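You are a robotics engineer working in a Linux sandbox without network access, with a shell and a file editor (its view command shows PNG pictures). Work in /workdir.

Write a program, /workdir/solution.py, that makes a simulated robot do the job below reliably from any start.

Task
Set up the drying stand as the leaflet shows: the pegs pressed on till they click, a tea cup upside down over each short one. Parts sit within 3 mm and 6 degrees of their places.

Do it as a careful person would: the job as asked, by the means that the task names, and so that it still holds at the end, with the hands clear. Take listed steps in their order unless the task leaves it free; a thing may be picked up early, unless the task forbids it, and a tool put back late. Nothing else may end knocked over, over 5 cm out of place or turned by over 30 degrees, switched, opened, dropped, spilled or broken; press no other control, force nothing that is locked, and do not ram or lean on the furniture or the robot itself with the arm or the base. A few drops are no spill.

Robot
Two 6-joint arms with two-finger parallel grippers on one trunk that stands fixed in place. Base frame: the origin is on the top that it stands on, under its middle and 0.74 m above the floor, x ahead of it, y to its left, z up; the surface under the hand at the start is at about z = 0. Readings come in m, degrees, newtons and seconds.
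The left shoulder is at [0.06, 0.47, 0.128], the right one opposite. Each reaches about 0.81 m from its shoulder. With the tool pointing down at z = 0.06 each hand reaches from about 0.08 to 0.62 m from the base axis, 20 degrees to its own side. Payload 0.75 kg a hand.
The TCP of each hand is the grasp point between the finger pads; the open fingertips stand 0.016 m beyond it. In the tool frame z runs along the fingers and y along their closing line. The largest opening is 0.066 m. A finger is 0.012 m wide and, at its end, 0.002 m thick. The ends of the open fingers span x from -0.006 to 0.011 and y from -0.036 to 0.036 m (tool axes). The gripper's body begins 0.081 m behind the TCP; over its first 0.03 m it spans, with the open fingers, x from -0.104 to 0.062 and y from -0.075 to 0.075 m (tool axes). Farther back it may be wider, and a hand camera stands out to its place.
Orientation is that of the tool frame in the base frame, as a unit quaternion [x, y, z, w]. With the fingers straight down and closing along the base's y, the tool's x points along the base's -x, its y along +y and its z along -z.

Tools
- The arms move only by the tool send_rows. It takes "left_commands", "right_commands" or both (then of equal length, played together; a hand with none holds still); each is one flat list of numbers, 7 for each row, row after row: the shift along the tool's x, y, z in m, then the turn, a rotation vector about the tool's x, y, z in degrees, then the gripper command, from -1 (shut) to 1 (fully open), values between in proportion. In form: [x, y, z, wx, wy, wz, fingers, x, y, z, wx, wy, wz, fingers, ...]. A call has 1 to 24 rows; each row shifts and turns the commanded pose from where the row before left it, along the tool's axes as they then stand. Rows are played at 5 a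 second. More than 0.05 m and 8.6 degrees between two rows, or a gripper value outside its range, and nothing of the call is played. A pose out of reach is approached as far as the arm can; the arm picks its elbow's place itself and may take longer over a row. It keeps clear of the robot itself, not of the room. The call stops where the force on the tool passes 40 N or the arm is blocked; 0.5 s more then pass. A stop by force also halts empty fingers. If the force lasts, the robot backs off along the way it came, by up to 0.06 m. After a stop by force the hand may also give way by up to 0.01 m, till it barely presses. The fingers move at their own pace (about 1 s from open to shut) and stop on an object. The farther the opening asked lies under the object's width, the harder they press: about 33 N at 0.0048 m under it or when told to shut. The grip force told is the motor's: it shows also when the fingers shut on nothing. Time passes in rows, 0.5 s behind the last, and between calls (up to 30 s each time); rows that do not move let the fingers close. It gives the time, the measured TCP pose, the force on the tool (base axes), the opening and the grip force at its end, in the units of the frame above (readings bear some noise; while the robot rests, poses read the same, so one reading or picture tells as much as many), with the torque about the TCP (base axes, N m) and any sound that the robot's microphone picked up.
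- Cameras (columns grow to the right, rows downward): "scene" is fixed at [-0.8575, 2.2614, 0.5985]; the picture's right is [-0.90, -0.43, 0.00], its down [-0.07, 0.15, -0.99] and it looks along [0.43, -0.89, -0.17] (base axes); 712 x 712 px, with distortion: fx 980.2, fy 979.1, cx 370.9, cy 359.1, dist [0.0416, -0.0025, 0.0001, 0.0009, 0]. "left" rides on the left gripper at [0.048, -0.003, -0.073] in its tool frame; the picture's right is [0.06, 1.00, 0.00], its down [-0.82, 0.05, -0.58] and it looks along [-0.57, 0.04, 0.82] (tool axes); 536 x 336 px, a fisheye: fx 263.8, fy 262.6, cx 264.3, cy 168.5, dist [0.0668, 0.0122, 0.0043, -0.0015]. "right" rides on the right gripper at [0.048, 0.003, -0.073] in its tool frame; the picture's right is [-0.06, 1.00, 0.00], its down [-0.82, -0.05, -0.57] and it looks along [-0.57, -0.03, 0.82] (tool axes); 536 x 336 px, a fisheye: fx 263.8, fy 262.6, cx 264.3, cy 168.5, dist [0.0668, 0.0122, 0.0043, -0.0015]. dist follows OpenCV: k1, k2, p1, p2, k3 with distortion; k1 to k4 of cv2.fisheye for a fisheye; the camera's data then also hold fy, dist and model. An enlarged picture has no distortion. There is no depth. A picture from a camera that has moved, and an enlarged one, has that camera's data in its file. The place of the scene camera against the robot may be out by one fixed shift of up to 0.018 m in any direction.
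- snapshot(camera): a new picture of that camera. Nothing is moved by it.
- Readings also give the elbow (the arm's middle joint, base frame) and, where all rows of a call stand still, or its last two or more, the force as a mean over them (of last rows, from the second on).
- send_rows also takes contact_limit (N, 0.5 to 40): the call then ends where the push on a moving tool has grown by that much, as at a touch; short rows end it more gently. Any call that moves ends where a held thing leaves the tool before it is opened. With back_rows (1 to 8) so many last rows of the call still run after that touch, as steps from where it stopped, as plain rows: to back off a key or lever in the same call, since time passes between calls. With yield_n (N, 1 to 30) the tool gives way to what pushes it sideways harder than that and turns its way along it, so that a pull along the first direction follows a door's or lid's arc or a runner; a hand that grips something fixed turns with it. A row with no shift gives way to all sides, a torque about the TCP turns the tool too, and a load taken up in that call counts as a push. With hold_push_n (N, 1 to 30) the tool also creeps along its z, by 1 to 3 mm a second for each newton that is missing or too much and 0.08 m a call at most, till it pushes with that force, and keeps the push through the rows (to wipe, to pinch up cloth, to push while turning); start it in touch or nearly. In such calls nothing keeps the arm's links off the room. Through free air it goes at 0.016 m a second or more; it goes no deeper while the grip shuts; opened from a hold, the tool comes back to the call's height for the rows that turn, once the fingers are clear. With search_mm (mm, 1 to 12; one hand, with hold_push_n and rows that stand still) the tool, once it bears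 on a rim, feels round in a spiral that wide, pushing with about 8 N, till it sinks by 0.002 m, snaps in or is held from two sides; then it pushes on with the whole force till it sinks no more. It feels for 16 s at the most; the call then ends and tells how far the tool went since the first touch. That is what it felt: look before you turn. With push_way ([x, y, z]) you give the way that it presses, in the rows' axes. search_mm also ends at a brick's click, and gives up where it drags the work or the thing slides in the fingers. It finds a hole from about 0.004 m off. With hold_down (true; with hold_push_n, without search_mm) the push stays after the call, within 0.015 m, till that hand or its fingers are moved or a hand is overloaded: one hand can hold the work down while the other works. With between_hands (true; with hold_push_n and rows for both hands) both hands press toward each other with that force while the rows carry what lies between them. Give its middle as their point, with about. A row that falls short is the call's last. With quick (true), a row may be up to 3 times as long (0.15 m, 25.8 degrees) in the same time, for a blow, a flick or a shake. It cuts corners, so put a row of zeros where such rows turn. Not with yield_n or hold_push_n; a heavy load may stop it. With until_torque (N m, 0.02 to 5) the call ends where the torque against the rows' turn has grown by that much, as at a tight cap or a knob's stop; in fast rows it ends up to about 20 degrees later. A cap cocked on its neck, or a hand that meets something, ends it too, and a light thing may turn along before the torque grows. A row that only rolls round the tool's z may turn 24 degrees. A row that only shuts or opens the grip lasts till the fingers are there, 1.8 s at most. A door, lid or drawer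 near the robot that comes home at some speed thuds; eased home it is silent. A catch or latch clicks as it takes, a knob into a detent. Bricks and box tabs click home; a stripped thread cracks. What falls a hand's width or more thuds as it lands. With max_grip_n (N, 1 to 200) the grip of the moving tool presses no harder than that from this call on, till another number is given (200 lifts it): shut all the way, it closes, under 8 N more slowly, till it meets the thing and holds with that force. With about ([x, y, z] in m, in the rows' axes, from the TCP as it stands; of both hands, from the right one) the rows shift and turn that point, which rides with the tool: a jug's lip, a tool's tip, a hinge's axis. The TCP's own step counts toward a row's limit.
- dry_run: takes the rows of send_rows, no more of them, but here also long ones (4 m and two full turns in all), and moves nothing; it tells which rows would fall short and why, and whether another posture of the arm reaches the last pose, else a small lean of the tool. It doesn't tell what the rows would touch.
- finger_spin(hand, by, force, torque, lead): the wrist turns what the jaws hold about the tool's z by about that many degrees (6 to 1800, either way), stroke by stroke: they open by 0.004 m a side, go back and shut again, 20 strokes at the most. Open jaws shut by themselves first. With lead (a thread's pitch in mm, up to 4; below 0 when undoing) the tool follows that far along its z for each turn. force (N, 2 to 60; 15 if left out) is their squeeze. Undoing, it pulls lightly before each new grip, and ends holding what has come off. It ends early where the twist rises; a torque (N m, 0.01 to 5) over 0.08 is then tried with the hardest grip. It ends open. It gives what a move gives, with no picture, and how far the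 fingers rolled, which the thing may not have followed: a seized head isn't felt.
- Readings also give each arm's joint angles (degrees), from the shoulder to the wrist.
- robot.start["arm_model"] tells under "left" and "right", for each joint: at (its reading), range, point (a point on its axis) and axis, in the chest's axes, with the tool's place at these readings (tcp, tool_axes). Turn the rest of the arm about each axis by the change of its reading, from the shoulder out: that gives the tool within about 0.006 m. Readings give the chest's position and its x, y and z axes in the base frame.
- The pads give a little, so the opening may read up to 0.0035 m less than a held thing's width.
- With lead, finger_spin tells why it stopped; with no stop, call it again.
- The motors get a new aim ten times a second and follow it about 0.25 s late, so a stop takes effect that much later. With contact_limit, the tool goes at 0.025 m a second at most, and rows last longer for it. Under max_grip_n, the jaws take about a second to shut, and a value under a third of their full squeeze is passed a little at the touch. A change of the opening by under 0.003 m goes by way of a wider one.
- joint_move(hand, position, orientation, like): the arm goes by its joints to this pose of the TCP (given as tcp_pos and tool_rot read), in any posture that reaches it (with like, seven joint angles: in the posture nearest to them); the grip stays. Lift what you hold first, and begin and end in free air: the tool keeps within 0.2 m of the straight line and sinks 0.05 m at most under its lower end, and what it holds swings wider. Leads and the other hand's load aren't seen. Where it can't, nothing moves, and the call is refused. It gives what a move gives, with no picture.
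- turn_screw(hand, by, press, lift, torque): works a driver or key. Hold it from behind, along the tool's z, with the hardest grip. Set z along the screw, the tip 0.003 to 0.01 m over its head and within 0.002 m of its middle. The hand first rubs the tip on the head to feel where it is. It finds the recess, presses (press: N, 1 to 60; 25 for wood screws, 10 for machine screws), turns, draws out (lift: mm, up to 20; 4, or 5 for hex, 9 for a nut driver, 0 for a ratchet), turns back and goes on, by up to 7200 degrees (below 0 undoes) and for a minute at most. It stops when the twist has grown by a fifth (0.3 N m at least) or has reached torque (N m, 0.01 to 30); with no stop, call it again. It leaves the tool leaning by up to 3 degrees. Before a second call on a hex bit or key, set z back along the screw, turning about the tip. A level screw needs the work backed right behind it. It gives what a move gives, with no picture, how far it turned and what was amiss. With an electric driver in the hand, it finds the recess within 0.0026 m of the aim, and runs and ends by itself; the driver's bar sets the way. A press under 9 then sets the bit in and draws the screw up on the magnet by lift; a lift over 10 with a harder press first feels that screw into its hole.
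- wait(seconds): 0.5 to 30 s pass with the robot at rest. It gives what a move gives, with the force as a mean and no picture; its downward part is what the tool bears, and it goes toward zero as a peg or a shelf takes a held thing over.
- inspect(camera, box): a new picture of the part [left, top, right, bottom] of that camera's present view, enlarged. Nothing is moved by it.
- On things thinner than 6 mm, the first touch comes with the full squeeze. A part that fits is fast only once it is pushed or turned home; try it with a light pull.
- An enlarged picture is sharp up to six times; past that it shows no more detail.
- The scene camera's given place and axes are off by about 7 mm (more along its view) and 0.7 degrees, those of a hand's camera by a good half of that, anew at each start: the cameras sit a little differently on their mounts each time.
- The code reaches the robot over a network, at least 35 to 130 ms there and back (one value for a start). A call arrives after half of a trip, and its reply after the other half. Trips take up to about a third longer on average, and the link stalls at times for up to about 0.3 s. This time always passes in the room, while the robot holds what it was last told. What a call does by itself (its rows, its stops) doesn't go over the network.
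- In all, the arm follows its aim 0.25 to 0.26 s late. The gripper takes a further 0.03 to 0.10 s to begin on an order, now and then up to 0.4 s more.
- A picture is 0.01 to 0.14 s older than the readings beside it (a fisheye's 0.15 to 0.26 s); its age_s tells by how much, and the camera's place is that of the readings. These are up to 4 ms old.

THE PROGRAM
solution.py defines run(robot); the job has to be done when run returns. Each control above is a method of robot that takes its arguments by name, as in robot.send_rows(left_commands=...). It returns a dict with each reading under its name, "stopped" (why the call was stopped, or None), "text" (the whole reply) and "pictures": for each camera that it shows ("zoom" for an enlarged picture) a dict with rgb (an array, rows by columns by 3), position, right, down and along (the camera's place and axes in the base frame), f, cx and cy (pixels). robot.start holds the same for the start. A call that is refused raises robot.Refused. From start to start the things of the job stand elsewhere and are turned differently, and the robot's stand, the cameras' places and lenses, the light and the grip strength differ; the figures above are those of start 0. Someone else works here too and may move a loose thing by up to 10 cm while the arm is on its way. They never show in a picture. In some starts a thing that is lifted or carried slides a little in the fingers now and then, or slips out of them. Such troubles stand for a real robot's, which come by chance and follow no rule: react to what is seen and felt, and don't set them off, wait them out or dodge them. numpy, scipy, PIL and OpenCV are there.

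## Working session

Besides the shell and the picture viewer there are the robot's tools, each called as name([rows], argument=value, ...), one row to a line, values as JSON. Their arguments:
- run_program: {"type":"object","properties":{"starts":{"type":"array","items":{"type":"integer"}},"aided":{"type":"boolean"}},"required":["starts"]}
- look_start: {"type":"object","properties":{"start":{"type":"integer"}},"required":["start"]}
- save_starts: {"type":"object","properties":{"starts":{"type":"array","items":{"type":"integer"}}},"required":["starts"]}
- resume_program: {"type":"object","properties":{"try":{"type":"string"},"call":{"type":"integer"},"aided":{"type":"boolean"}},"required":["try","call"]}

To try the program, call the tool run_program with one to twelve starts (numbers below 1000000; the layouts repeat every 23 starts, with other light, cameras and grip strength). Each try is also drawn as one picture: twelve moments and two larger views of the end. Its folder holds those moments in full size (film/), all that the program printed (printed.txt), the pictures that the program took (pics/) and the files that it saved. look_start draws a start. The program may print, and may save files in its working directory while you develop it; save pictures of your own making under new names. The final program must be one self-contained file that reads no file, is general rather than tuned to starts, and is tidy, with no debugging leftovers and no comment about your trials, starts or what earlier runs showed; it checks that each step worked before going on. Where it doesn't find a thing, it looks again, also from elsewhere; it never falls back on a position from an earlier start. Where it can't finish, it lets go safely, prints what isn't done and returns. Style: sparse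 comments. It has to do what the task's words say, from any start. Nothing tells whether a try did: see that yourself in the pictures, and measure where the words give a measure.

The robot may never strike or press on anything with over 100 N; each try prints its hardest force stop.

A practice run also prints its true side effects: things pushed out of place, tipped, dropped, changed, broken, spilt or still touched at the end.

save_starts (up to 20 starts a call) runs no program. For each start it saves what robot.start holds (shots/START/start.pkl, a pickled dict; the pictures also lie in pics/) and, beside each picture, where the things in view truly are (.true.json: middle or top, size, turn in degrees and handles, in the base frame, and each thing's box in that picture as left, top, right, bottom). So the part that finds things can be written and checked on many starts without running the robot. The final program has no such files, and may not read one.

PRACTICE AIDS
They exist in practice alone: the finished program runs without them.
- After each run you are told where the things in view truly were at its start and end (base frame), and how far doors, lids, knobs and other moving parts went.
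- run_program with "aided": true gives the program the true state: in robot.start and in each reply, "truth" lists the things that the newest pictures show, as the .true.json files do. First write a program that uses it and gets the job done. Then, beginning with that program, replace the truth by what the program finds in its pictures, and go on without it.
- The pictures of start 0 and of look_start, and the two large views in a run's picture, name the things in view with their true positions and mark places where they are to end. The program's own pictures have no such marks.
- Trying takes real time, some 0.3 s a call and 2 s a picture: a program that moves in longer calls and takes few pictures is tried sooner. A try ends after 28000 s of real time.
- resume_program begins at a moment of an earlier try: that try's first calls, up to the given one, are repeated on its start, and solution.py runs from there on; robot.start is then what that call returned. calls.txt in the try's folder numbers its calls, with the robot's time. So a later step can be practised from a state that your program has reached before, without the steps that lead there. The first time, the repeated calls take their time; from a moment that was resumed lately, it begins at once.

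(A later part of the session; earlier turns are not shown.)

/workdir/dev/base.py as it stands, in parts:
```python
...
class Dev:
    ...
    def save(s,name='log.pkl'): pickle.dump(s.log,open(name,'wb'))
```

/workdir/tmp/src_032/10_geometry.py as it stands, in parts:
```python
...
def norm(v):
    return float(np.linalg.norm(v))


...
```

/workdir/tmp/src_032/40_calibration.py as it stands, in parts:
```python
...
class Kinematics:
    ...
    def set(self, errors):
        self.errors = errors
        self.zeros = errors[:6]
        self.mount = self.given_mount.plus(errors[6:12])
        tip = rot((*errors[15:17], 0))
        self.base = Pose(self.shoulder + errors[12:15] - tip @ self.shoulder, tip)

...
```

run_program(starts=[148,149,150,151,152,154,155,156,157,158,159,160])

```text
start 148: the program ran to its end; ended at 785 s after 465 calls; force stops 0; side effects: none; picture: runs/033_start148/film.png
truly, at the start (base frame, m): 
truly, at the end (base frame, m): stone slab middle [0.386, -0.122, 0.016], turned -94.0 degrees; small tea cup middle [0.426, -0.241, 0.05], turned -165.0 degrees; saucer hoop middle [0.347, -0.063, 0.058], turned -94.0 degrees; small tea cup middle [0.442, -0.008, 0.05], turned -77.0 degrees; saucer hoop middle [0.345, -0.099, 0.058], turned -94.0 degrees; small tea cup middle [0.438, -0.086, 0.05], turned 135.0 degrees; saucer hoop middle [0.35, -0.027, 0.058], turned 86.0 degrees; small tea cup middle [0.431, -0.163, 0.05], turned 47.0 degrees; saucer hoop middle [0.352, 0.009, 0.058], turned -94.0 degrees; spoon holder middle [0.342, -0.165, 0.055], turned 86.0 degrees; teal divider middle [0.342, -0.164, 0.068], turned -4.0 degrees; tall flask peg middle [0.336, -0.241, 0.075], turned 43.0 degrees;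 clear housing middle [0.338, 0.345, 0.049], turned 90.0 degrees; clear housing middle [0.243, 0.345, 0.049], turned 90.0 degrees; flow knob middle [0.238, 0.435, 0.013], turned -90.0 degrees; yellow drain cap middle [0.238, 0.495, 0.011], turned -90.0 degrees
The drying stand is set up.

start 149: the program ran to its end; ended at 644 s after 381 calls; force stops 0; side effects: none; picture: runs/033_start149/film.png
truly, at the start (base frame, m): 
truly, at the end (base frame, m): stone slab middle [0.394, -0.206, 0.016], turned -87.0 degrees; small tea cup middle [0.448, -0.319, 0.05], turned -97.0 degrees; saucer hoop middle [0.349, -0.153, 0.058], turned 93.0 degrees; small tea cup middle [0.444, -0.242, 0.05], turned 136.0 degrees; saucer hoop middle [0.35, -0.189, 0.058], turned -87.0 degrees; small tea cup middle [0.435, -0.086, 0.05], turned -156.0 degrees; saucer hoop middle [0.344, -0.081, 0.058], turned 93.0 degrees; small tea cup middle [0.438, -0.164, 0.05], turned -76.0 degrees; saucer hoop middle [0.346, -0.116, 0.058], turned -87.0 degrees; spoon holder middle [0.355, -0.254, 0.055], turned 94.0 degrees; teal divider middle [0.354, -0.254, 0.068], turned 4.0 degrees; tall flask peg middle [0.359, -0.33, 0.075], turned 49.0 degrees; clear housing middle [0.338, 0.345, 0.049], turned 90.0 degrees; clear housing middle [0.243, 0.345, 0.049], turned 90.0 degrees; flow knob middle [0.238, 0.435, 0.013], turned -90.0 degrees; yellow drain cap middle [0.238, 0.495, 0.011], turned -90.0 degrees
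The drying stand is set up.

start 150: the program ran to its end; ended at 833 s after 484 calls; force stops 0; side effects: none; picture: runs/033_start150/film.png
truly, at the start (base frame, m): stone slab middle [0.363, -0.082, 0.016], turned -91.0 degrees; small tea cup middle [0.31, -0.322, 0.03], turned 104.0 degrees; saucer hoop middle [0.26, 0.212, 0.038], turned -123.0 degrees; small tea cup middle [0.303, -0.423, 0.03], turned 70.0 degrees; saucer hoop middle [0.354, 0.219, 0.038], turned -111.0 degrees; small tea cup middle [0.425, -0.301, 0.03], turned 99.0 degrees; saucer hoop middle [0.584, 0.212, 0.038], turned -128.0 degrees; small tea cup middle [0.391, -0.429, 0.03], turned 70.0 degrees; saucer hoop middle [0.495, 0.174, 0.038], turned -90.0 degrees; spoon holder middle [0.17, -0.294, 0.035], turned 107.0 degrees; teal divider middle [0.179, 0.125, 0.05], turned -56.0 degrees; short peg middle [0.283, 0.299, 0.024], turned 112.0 degrees; short peg middle [0.446, 0.12, 0.024], turned -13.0 degrees; short peg middle [0.109, -0.045, 0.024], turned 157.0 degrees; short peg middle [0.184, -0.001, 0.024], turned 155.0 degrees; tall flask peg middle [0.117, -0.161, 0.055], turned 165.0 degrees
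truly, at the end (base frame, m): stone slab middle [0.363, -0.082, 0.016], turned -91.0 degrees; small tea cup middle [0.41, -0.122, 0.05], turned 144.0 degrees; saucer hoop middle [0.323, 0.011, 0.058], turned 89.0 degrees; small tea cup middle [0.408, -0.199, 0.05], turned 67.0 degrees; saucer hoop middle [0.322, -0.024, 0.058], turned 89.0 degrees; small tea cup middle [0.411, -0.043, 0.05], turned 149.0 degrees; saucer hoop middle [0.323, 0.048, 0.058], turned -91.0 degrees; small tea cup middle [0.412, 0.034, 0.05], turned -63.0 degrees; saucer hoop middle [0.322, -0.06, 0.058], turned -91.0 degrees; spoon holder middle [0.32, -0.126, 0.055], turned 89.0 degrees; teal divider middle [0.32, -0.126, 0.068], turned -1.0 degrees; tall flask peg middle [0.318, -0.203, 0.075], turned 98.0 degrees; clear housing middle [0.338, 0.445, 0.049], turned 90.0 degrees; clear housing middle [0.243, 0.445, 0.049], turned 90.0 degrees; swan neck spout middle [0.286, 0.36, 0.078], turned 0.0 degrees; clear housing middle [0.433, 0.445, 0.049], turned 90.0 degrees
Looking again: the cup is no longer where it was
The drying stand is set up.

start 151: the program ran to its end; ended at 663 s after 402 calls; force stops 0; side effects: none; picture: runs/033_start151/film.png
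truly, at the start (base frame, m): 
truly, at the end (base frame, m): stone slab middle [0.379, -0.2, 0.016], turned -89.0 degrees; small tea cup middle [0.426, -0.159, 0.05], turned -146.0 degrees; saucer hoop middle [0.337, -0.181, 0.058], turned 91.0 degrees; small tea cup middle [0.423, -0.082, 0.05], turned 89.0 degrees; saucer hoop middle [0.336, -0.145, 0.058], turned 91.0 degrees; small tea cup middle [0.428, -0.237, 0.05], turned 130.0 degrees; saucer hoop middle [0.334, -0.072, 0.058], turned 92.0 degrees; small tea cup middle [0.43, -0.314, 0.05], turned 174.0 degrees; saucer hoop middle [0.334, -0.109, 0.058], turned -89.0 degrees; spoon holder middle [0.338, -0.247, 0.055], turned -88.0 degrees; teal divider middle [0.337, -0.247, 0.068], turned 2.0 degrees; tall flask peg middle [0.34, -0.323, 0.075], turned 21.0 degrees; clear housing middle [0.338, 0.345, 0.049], turned 90.0 degrees; clear housing middle [0.243, 0.345, 0.049], turned 90.0 degrees; flow knob middle [0.238, 0.435, 0.013], turned -90.0 degrees; yellow drain cap middle [0.238, 0.495, 0.011], turned -90.0 degrees
The drying stand is set up.

start 152: the program ran to its end; ended at 669 s after 396 calls; force stops 0; side effects: none; picture: runs/033_start152/film.png
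truly, at the start (base frame, m): 
truly, at the end (base frame, m): stone slab middle [0.353, -0.237, 0.016], turned -100.0 degrees; small tea cup middle [0.381, -0.359, 0.05], turned -65.0 degrees; saucer hoop middle [0.315, -0.21, 0.058], turned -101.0 degrees; small tea cup middle [0.42, -0.129, 0.05], turned 142.0 degrees; saucer hoop middle [0.327, -0.138, 0.058], turned -100.0 degrees; small tea cup middle [0.393, -0.282, 0.05], turned -105.0 degrees; saucer hoop middle [0.334, -0.104, 0.058], turned -100.0 degrees; small tea cup middle [0.407, -0.206, 0.05], turned -100.0 degrees; saucer hoop middle [0.321, -0.174, 0.058], turned 80.0 degrees; spoon holder middle [0.304, -0.275, 0.055], turned -100.0 degrees; teal divider middle [0.304, -0.275, 0.068], turned -10.0 degrees; tall flask peg middle [0.291, -0.35, 0.075], turned 67.0 degrees; clear housing middle [0.338, 0.295, 0.049], turned 90.0 degrees; clear housing middle [0.243, 0.295, 0.049], turned 90.0 degrees; filter base middle [0.373, 0.54, 0.027], turned -90.0 degrees; clear housing middle [0.433, 0.295, 0.049], turned 90.0 degrees
The drying stand is set up.

start 154: the program ran to its end; ended at 760 s after 446 calls; force stops 0; side effects: none; picture: runs/033_start154/film.png
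truly, at the start (base frame, m): 
truly, at the end (base frame, m): stone slab middle [0.34, -0.139, 0.016], turned -86.0 degrees; small tea cup middle [0.379, -0.018, 0.05], turned -149.0 degrees; saucer hoop middle [0.295, -0.085, 0.058], turned -86.0 degrees; small tea cup middle [0.386, -0.096, 0.05], turned 56.0 degrees; saucer hoop middle [0.292, -0.049, 0.058], turned -86.0 degrees; small tea cup middle [0.395, -0.252, 0.05], turned -86.0 degrees; saucer hoop middle [0.296, -0.121, 0.058], turned -86.0 degrees; small tea cup middle [0.389, -0.175, 0.05], turned -116.0 degrees; saucer hoop middle [0.29, -0.014, 0.058], turned -86.0 degrees; spoon holder middle [0.301, -0.187, 0.055], turned 94.0 degrees; teal divider middle [0.301, -0.187, 0.068], turned 4.0 degrees; tall flask peg middle [0.306, -0.263, 0.075], turned -10.0 degrees; clear housing middle [0.338, 0.345, 0.049], turned 90.0 degrees; clear housing middle [0.243, 0.345, 0.049], turned 90.0 degrees; flow knob middle [0.238, 0.435, 0.013], turned -90.0 degrees; yellow drain cap middle [0.238, 0.495, 0.011], turned -90.0 degrees
The drying stand is set up.

start 155: the program ran to its end; ended at 823 s after 476 calls; force stops 1, the hardest at 40 N; side effects: none; picture: runs/033_start155/film.png
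truly, at the start (base frame, m): 
truly, at the end (base frame, m): stone slab middle [0.385, -0.087, 0.016], turned -88.0 degrees; small tea cup middle [0.431, -0.047, 0.05], turned 128.0 degrees; saucer hoop middle [0.341, -0.032, 0.058], turned 92.0 degrees; small tea cup middle [0.429, 0.032, 0.05], turned -30.0 degrees; saucer hoop middle [0.342, -0.068, 0.058], turned 92.0 degrees; small tea cup middle [0.434, -0.124, 0.05], turned 96.0 degrees; saucer hoop middle [0.339, 0.039, 0.058], turned -88.0 degrees; small tea cup middle [0.437, -0.202, 0.05], turned 139.0 degrees; saucer hoop middle [0.34, 0.004, 0.058], turned -88.0 degrees; spoon holder middle [0.345, -0.134, 0.055], turned 92.0 degrees; teal divider middle [0.344, -0.134, 0.068], turned 2.0 degrees; tall flask peg middle [0.347, -0.21, 0.075], turned -134.0 degrees; clear housing middle [0.243, 0.445, 0.049], turned 90.0 degrees; clear housing middle [0.338, 0.445, 0.049], turned 90.0 degrees; swan neck spout middle [0.286, 0.36, 0.078], turned 0.0 degrees; clear housing middle [0.433, 0.445, 0.049], turned 90.0 degrees
Looking again: the short peg is no longer where it was
The drying stand is set up.

start 156: the program ran to its end; ended at 878 s after 499 calls; force stops 0; side effects: none; picture: runs/033_start156/film.png
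truly, at the start (base frame, m): 
truly, at the end (base frame, m): stone slab middle [0.363, -0.082, 0.016], turned -90.0 degrees; small tea cup middle [0.411, -0.12, 0.05], turned 142.0 degrees; saucer hoop middle [0.321, -0.062, 0.058], turned 90.0 degrees; small tea cup middle [0.411, 0.036, 0.05], turned -63.0 degrees; saucer hoop middle [0.321, -0.026, 0.058], turned 90.0 degrees; small tea cup middle [0.411, -0.198, 0.05], turned 78.0 degrees; saucer hoop middle [0.321, 0.01, 0.058], turned 90.0 degrees; small tea cup middle [0.41, -0.042, 0.05], turned 112.0 degrees; saucer hoop middle [0.32, 0.046, 0.058], turned 90.0 degrees; spoon holder middle [0.321, -0.129, 0.055], turned 90.0 degrees; teal divider middle [0.32, -0.129, 0.068], turned 0.0 degrees; tall flask peg middle [0.321, -0.204, 0.075], turned 26.0 degrees; clear housing middle [0.338, 0.395, 0.049], turned 90.0 degrees; clear housing middle [0.243, 0.395, 0.049], turned 90.0 degrees; clear housing middle [0.433, 0.395, 0.049], turned 90.0 degrees; swan neck spout middle [0.286, 0.31, 0.078], turned 0.0 degrees
Looking again: the right arm didn't get there: stopped in row 4 (right hand): the held thing left the tool; the commanded pose is now the measured one
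The drying stand is set up.

start 157: the program ran to its end; ended at 740 s after 425 calls; force stops 0; side effects: none; picture: runs/033_start157/film.png
truly, at the start (base frame, m): 
truly, at the end (base frame, m): stone slab middle [0.361, -0.08, 0.016], turned -84.0 degrees; small tea cup middle [0.404, -0.034, 0.05], turned -28.0 degrees; saucer hoop middle [0.305, 0.043, 0.058], turned 97.0 degrees; small tea cup middle [0.413, -0.112, 0.05], turned -65.0 degrees; saucer hoop middle [0.309, 0.007, 0.058], turned 96.0 degrees; small tea cup middle [0.421, -0.189, 0.05], turned -77.0 degrees; saucer hoop middle [0.318, -0.065, 0.058], turned -84.0 degrees; small tea cup middle [0.396, 0.043, 0.05], turned 121.0 degrees; saucer hoop middle [0.312, -0.029, 0.058], turned 96.0 degrees; spoon holder middle [0.324, -0.13, 0.055], turned -84.0 degrees; teal divider middle [0.324, -0.131, 0.068], turned 6.0 degrees; tall flask peg middle [0.333, -0.205, 0.075], turned -71.0 degrees; clear housing middle [0.338, 0.445, 0.049], turned 90.0 degrees; clear housing middle [0.243, 0.445, 0.049], turned 90.0 degrees; swan neck spout middle [0.286, 0.36, 0.078], turned 0.0 degrees; clear housing middle [0.433, 0.445, 0.049], turned 90.0 degrees
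The drying stand is set up.

start 158: the program ran to its end; ended at 807 s after 451 calls; force stops 0; side effects: none; picture: runs/033_start158/film.png
truly, at the start (base frame, m): 
truly, at the end (base frame, m): stone slab middle [0.347, -0.167, 0.016], turned -86.0 degrees; small tea cup middle [0.387, -0.047, 0.05], turned -143.0 degrees; saucer hoop middle [0.297, -0.042, 0.058], turned 94.0 degrees; small tea cup middle [0.392, -0.126, 0.05], turned 120.0 degrees; saucer hoop middle [0.303, -0.15, 0.058], turned -86.0 degrees; small tea cup middle [0.401, -0.28, 0.05], turned -47.0 degrees; saucer hoop middle [0.299, -0.078, 0.058], turned 94.0 degrees; small tea cup middle [0.397, -0.203, 0.05], turned -17.0 degrees; saucer hoop middle [0.301, -0.114, 0.058], turned -86.0 degrees; spoon holder middle [0.307, -0.215, 0.055], turned -87.0 degrees; teal divider middle [0.307, -0.216, 0.068], turned 3.0 degrees; tall flask peg middle [0.312, -0.292, 0.075], turned 100.0 degrees; clear housing middle [0.338, 0.345, 0.049], turned 90.0 degrees; clear housing middle [0.243, 0.345, 0.049], turned 90.0 degrees; flow knob middle [0.238, 0.435, 0.013], turned -90.0 degrees; yellow drain cap middle [0.238, 0.495, 0.011], turned -90.0 degrees
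Looking again: the short peg is not between the fingers
The drying stand is set up.

start 159: the program ran to its end; ended at 690 s after 401 calls; force stops 0; side effects: none; picture: runs/033_start159/film.png
truly, at the start (base frame, m): 
truly, at the end (base frame, m): stone slab middle [0.405, -0.14, 0.016], turned -90.0 degrees; small tea cup middle [0.453, -0.258, 0.05], turned -78.0 degrees; saucer hoop middle [0.363, -0.048, 0.058], turned 90.0 degrees; small tea cup middle [0.453, -0.1, 0.05], turned 162.0 degrees; saucer hoop middle [0.363, -0.12, 0.058], turned -90.0 degrees; small tea cup middle [0.454, -0.178, 0.05], turned -120.0 degrees; saucer hoop middle [0.364, -0.012, 0.058], turned 90.0 degrees; small tea cup middle [0.454, -0.022, 0.05], turned -32.0 degrees; saucer hoop middle [0.363, -0.083, 0.058], turned -90.0 degrees; spoon holder middle [0.364, -0.185, 0.055], turned 90.0 degrees; teal divider middle [0.363, -0.186, 0.068], turned 0.0 degrees; tall flask peg middle [0.364, -0.262, 0.075], turned -147.0 degrees; clear housing middle [0.338, 0.345, 0.049], turned 90.0 degrees; clear housing middle [0.243, 0.345, 0.049], turned 90.0 degrees; flow knob middle [0.238, 0.435, 0.013], turned -90.0 degrees; yellow drain cap middle [0.238, 0.495, 0.011], turned -90.0 degrees
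The drying stand is set up.

start 160: the program ran to its end; ended at 668 s after 381 calls; force stops 0; side effects: none; picture: runs/033_start160/film.png
truly, at the start (base frame, m): 
truly, at the end (base frame, m): stone slab middle [0.387, -0.115, 0.016], turned -91.0 degrees; small tea cup middle [0.434, -0.154, 0.05], turned 94.0 degrees; saucer hoop middle [0.346, -0.022, 0.058], turned 89.0 degrees; small tea cup middle [0.435, -0.076, 0.05], turned 143.0 degrees; saucer hoop middle [0.346, -0.059, 0.058], turned 89.0 degrees; small tea cup middle [0.435, 0.002, 0.05], turned -61.0 degrees; saucer hoop middle [0.345, -0.094, 0.058], turned 89.0 degrees; small tea cup middle [0.434, -0.231, 0.05], turned 116.0 degrees; saucer hoop middle [0.347, 0.014, 0.058], turned -91.0 degrees; spoon holder middle [0.345, -0.16, 0.055], turned 89.0 degrees; teal divider middle [0.345, -0.16, 0.068], turned -1.0 degrees; tall flask peg middle [0.344, -0.236, 0.075], turned 103.0 degrees; clear housing middle [0.243, 0.395, 0.049], turned 90.0 degrees; clear housing middle [0.338, 0.395, 0.049], turned 90.0 degrees; swan neck spout middle [0.286, 0.31, 0.078], turned 0.0 degrees; clear housing middle [0.433, 0.395, 0.049], turned 90.0 degrees
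The drying stand is set up.
```

```bash
cd /workdir && cat chk.py; ls runs/033_start156; cat > chk2.py <<'E'
import sys,numpy as np
# line: start slabx slaby yaw | 4 cups xy | 4 hoops x y yaw | holder x y yaw | divider x y yaw | tall xy   (mm, deg)
ST=np.array([(48,117-78*i) for i in range(4)]);HF=np.array([(-42,128-36*i) for i in range(4)]);HO=np.array([(-42,-46)]);TA=np.array([(-42,-122)])
for l in sys.stdin:
    v=list(map(float,l.split()))
    if not v: continue
    s,c,yaw=int(v[0]),np.array(v[1:3]),v[3]
    cups=np.reshape(v[4:12],(4,2));hoops=np.reshape(v[12:24],(4,3));ho=np.array([v[24:27]]);dv=np.array([v[27:30]]);ta=np.array([v[30:32]])
    def err(p,ref,y):
        a=np.radians(y+90);R=np.array([[np.cos(a),-np.sin(a)],[np.sin(a),np.cos(a)]])
        d=np.linalg.norm(((p[:,:2]-c)@R)[:,None]-ref,axis=2); assert len(set(d.argmin(1)))==len(ref)
        return d.min(1)
    y=min(yaw+np.linspace(-.5,.5,21),key=lambda y:(err(hoops,HF,y)**2).sum()+4*(err(ta,TA,y)**2).sum())
    an=lambda a:np.abs((a-y+90)%180-90).max()
    print(s,'cups %.1f hoops %.1f holder %.1f divider %.1f tall %.1f mm; turn %.1f'%(err(cups,ST,y).max(),err(hoops,HF,y).max(),err(ho,HO,y)[0],err(dv,HO,y)[0],err(ta,TA,y)[0],max(an(hoops[:,2]),an(ho[:,2]),an(dv[:,2]+90))))
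E
python chk2.py <<'E'
148 386 -122 -94 426 -241 442 -8 438 -86 431 -163 347 -63 -94 345 -99 -94 350 -27 86 352 9 -94 342 -165 86 342 -164 -4 336 -241
149 394 -206 -87 448 -319 444 -242 435 -86 438 -164 349 -153 93 350 -189 -87 344 -81 93 346 -116 -87 355 -254 94 354 -254 4 359 -330
150 363 -82 -91 410 -122 408 -199 411 -43 412 34 323 11 89 322 -24 89 323 48 -91 322 -60 -91 320 -126 89 320 -126 -1 318 -203
151 379 -200 -89 426 -159 423 -82 428 -237 430 -314 337 -181 91 336 -145 91 334 -72 92 334 -109 -89 338 -247 -88 337 -247 2 340 -323
152 353 -237 -100 381 -359 420 -129 393 -282 407 -206 315 -210 -101 327 -138 -100 334 -104 -100 321 -174 80 304 -275 -100 304 -275 -10 291 -350
154 340 -139 -86 379 -18 386 -96 395 -252 389 -175 295 -85 -86 292 -49 -86 296 -121 -86 290 -14 -86 301 -187 94 301 -187 4 306 -263
155 385 -87 -88 431 -47 429 32 434 -124 437 -202 341 -32 92 342 -68 92 339 39 -88 340 4 -88 345 -134 92 344 -134 2 347 -210
156 363 -82 -90 411 -120 411 36 411 -198 410 -42 321 -62 90 321 -26 90 321 10 90 320 46 90 321 -129 90 320 -129 0 321 -204
157 361 -80 -84 404 -34 413 -112 421 -189 396 43 305 43 97 309 7 96 318 -65 -84 312 -29 96 324 -130 -84 324 -131 6 333 -205
158 347 -167 -86 387 -47 392 -126 401 -280 397 -203 297 -42 94 303 -150 -86 299 -78 94 301 -114 -86 307 -215 -87 307 -216 3 312 -292
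159 405 -140 -90 453 -258 453 -100 454 -178 454 -22 363 -48 90 363 -120 -90 364 -12 90 363 -83 -90 364 -185 90 363 -186 0 364 -262
160 387 -115 -91 434 -154 435 -76 435 2 434 -231 346 -22 89 346 -59 89 345 -94 89 347 14 -91 345 -160 89 345 -160 -1 344 -236
E
grep -n -i "stop\|force" runs/033_start155/calls.txt | cut -c1-300 | head; grep -n -i "left the tool\|thud" runs/033_start156/calls.txt | cut -c1-300; sed -n 1,8p runs/033_start155/calls.txt | cut -c1-250; for s in 148 149 150 151 152 154 155 156 157 158 159 160; do echo -n "$s:$(grep -c -i snap runs/033_start$s/calls.txt) "; done
```

```text
"""stdin lines: start slabx slaby yaw cupx cupy x4 (mm)"""
import sys,pickle,os,numpy as np
E=[]
for l in sys.stdin:
    v=l.split()
    if not v: continue
    d='runs/%s_start%s'%(sys.argv[1],v[0]); v=np.array(v[1:],float); yaw=np.radians(v[2]+90)
    if os.path.exists(d+'/state.pkl'):
        R=pickle.load(open(d+'/state.pkl','rb'))['slab'][1]; own=np.arctan2(R[1,0],R[0,0]); yaw=np.clip(own,yaw-0.0087,yaw+0.0087)
    c,s=np.cos(yaw),np.sin(yaw); P=(v[3:].reshape(-1,2)-v[:2])@np.array([[c,-s],[s,c]]); P=P[np.argsort(-P[:,1])]
    e=P-[(48,117-78*i) for i in range(4)]; E+=list(e); print(d,np.hypot(*e.T).round(1))
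E=np.array(E); print('mean',E.mean(0).round(2),'std',E.std(0).round(2),'max',np.hypot(*E.T).max().round(1))
calls.txt
film
film.png
pics
printed.txt
solution.py
148 cups 1.6 hoops 0.8 holder 0.9 divider 1.5 tall 0.1 mm; turn 0.2
149 cups 1.7 hoops 1.0 holder 0.4 divider 0.8 tall 0.3 mm; turn 0.6
150 cups 1.8 hoops 1.5 holder 1.0 divider 1.0 tall 0.1 mm; turn 0.4
151 cups 1.8 hoops 1.1 holder 0.1 divider 1.1 tall 0.0 mm; turn 0.6
152 cups 1.7 hoops 1.2 holder 0.3 divider 0.3 tall 0.2 mm; turn 1.2
154 cups 2.0 hoops 1.1 holder 0.5 divider 0.5 tall 0.5 mm; turn 0.4
155 cups 0.9 hoops 0.6 holder 0.6 divider 0.6 tall 0.3 mm; turn 0.2
156 cups 1.4 hoops 0.9 holder 1.0 divider 1.4 tall 0.1 mm; turn 0.1
157 cups 2.1 hoops 1.0 holder 0.6 divider 0.7 tall 0.9 mm; turn 0.6
158 cups 1.4 hoops 0.9 holder 1.0 divider 1.0 tall 0.8 mm; turn 0.5
159 cups 1.6 hoops 1.5 holder 1.4 divider 0.2 tall 0.6 mm; turn 0.2
160 cups 1.6 hoops 0.8 holder 0.7 divider 0.7 tall 0.6 mm; turn 0.4
1 0.8 s joint_move
2 6.1 s send_rows
3 7.1 s send_rows
4 7.8 s joint_move
5 13.2 s send_rows
6 13.9 s send_rows
7 14.0 s snapshot
8 17.9 s send_rows
148:92 149:82 150:109 151:79 152:79 154:86 155:108 156:111 157:79 158:103 159:80 160:79 
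```

View /workdir/runs/033_start156/film.png

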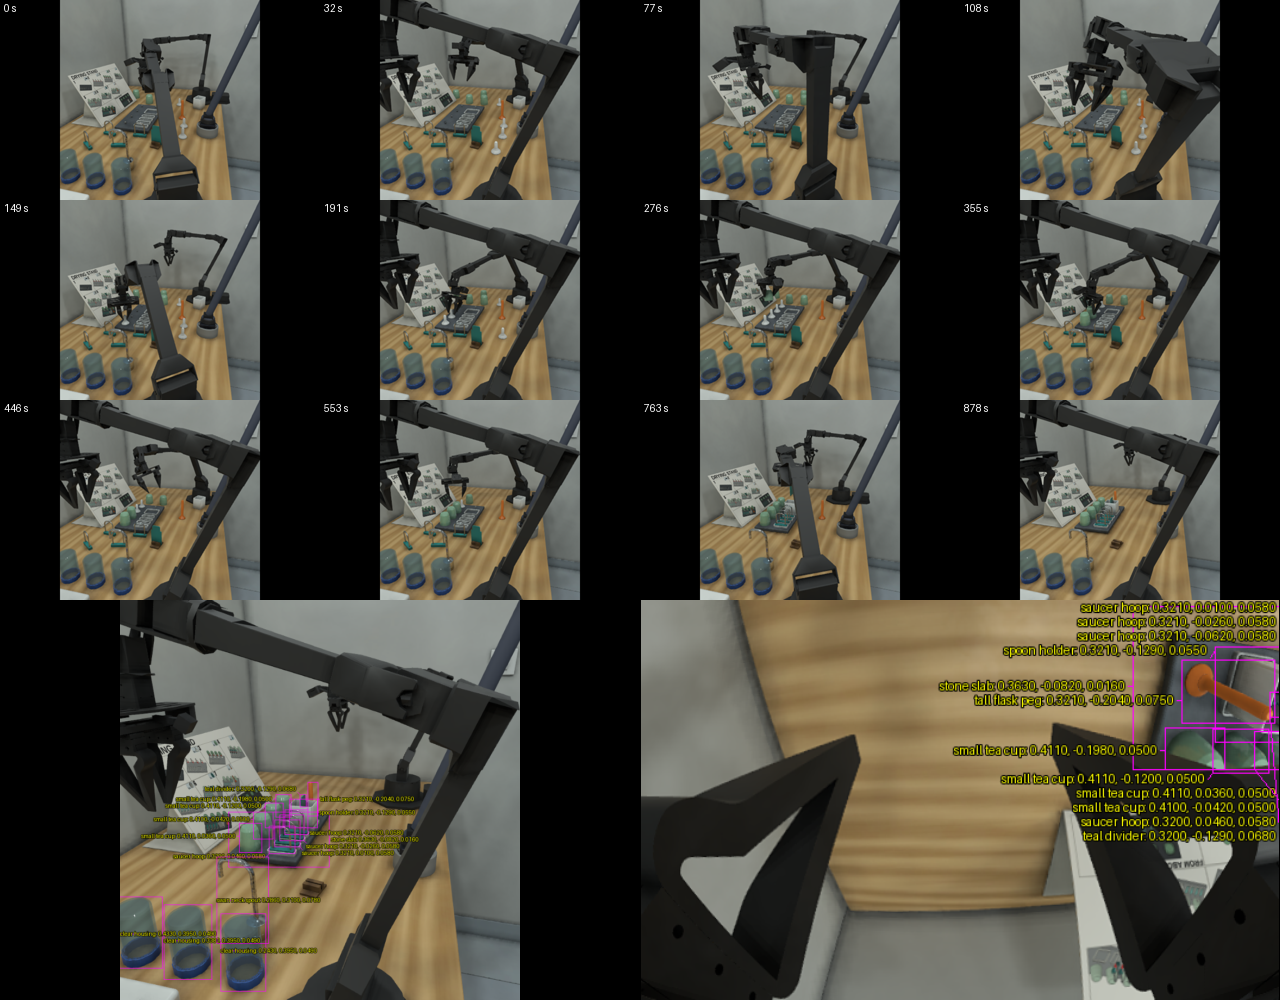

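```bash
cd /workdir && ls runs/033_start156/pics | head -8; ls runs/033_start156/pics | wc -l; for s in 155 156 158 148; do echo == $s; grep -n "joint_move" runs/033_start$s/calls.txt; done; awk '{print $4}' runs/033_start155/calls.txt | sort | uniq -c; awk 'NF>4' runs/033_start155/calls.txt | head
```

```text
000_left.json
000_left.png
000_right.json
000_right.png
000_scene.json
000_scene.png
008_right.json
008_right.png
228
== 155
1:1 0.8 s joint_move
4:4 7.8 s joint_move
77:77 154.1 s joint_move
== 156
1:1 0.8 s joint_move
4:4 7.9 s joint_move
232:232 407.9 s joint_move
== 158
1:1 0.8 s joint_move
3:3 4.5 s joint_move
== 148
1:1 0.8 s joint_move
3:3 5.3 s joint_move
      3 joint_move
    365 send_rows
    108 snapshot
```

```bash
cd /workdir && sed -n 62,82p runs/033_start155/calls.txt; ls runs/033_start155/pics/*.png | sed -n 22,36p; sed -n 218,238p runs/033_start156/calls.txt; ls runs/033_start156/pics/*.png | sed -n 44,62p
```

```text
62 135.8 s send_rows
63 137.1 s send_rows
64 141.5 s send_rows
65 141.5 s snapshot
66 142.8 s send_rows
67 143.7 s send_rows
68 144.7 s send_rows
69 145.6 s send_rows
70 146.6 s send_rows
71 147.5 s send_rows
72 148.7 s send_rows
73 149.6 s send_rows
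74 150.8 s send_rows
75 151.9 s send_rows
76 153.4 s send_rows
77 154.1 s joint_move
78 155.1 s send_rows
79 157.4 s send_rows
80 157.5 s snapshot
81 158.8 s send_rows
82 159.8 s send_rows
runs/033_start155/pics/057_left.png
runs/033_start155/pics/060_left.png
runs/033_start155/pics/062_left.png
runs/033_start155/pics/065_left.png
runs/033_start155/pics/067_left.png
runs/033_start155/pics/070_left.png
runs/033_start155/pics/075_left.png
runs/033_start155/pics/082_left.png
runs/033_start155/pics/098_left.png
runs/033_start155/pics/112_left.png
runs/033_start155/pics/127_left.png
runs/033_start155/pics/132_right.png
runs/033_start155/pics/140_right.png
runs/033_start155/pics/149_right.png
runs/033_start155/pics/154_right.png
218 386.5 s send_rows
219 387.6 s send_rows
220 388.8 s send_rows
221 389.8 s send_rows
222 390.7 s send_rows
223 392.9 s send_rows
224 393.0 s snapshot
225 398.8 s send_rows
226 398.9 s snapshot
227 400.5 s send_rows
228 401.6 s send_rows
229 403.3 s send_rows
230 405.6 s send_rows
231 407.2 s send_rows
232 407.9 s joint_move
233 409.3 s send_rows
234 413.9 s send_rows
235 413.9 s snapshot
236 417.9 s send_rows
237 418.0 s snapshot
238 423.4 s send_rows
runs/033_start156/pics/198_right.png
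runs/033_start156/pics/210_right.png
runs/033_start156/pics/214_right.png
runs/033_start156/pics/219_right.png
runs/033_start156/pics/239_right.png
runs/033_start156/pics/241_right.png
runs/033_start156/pics/248_right.png
runs/033_start156/pics/257_right.png
runs/033_start156/pics/260_right.png
runs/033_start156/pics/269_right.png
runs/033_start156/pics/271_right.png
runs/033_start156/pics/275_right.png
runs/033_start156/pics/277_right.png
runs/033_start156/pics/279_right.png
runs/033_start156/pics/281_right.png
runs/033_start156/pics/283_right.png
runs/033_start156/pics/286_right.png
runs/033_start156/pics/288_right.png
runs/033_start156/pics/290_right.png
```

```bash
cd /workdir && python - <<'E'
from PIL import Image, ImageDraw
fs=['155/pics/082_left','155/pics/098_left','155/pics/112_left','156/pics/260_right','156/pics/269_right','156/pics/271_right']
W=Image.new('RGB',(536*3,336*2))
for i,f in enumerate(fs):
    im=Image.open('runs/033_start%s.png'%f).convert('RGB'); ImageDraw.Draw(im).text((4,4),f,fill='red'); W.paste(im,(i%3*536,i//3*336))
W.save('tmp/final_look.png')
E
```

```text
(no output)
```

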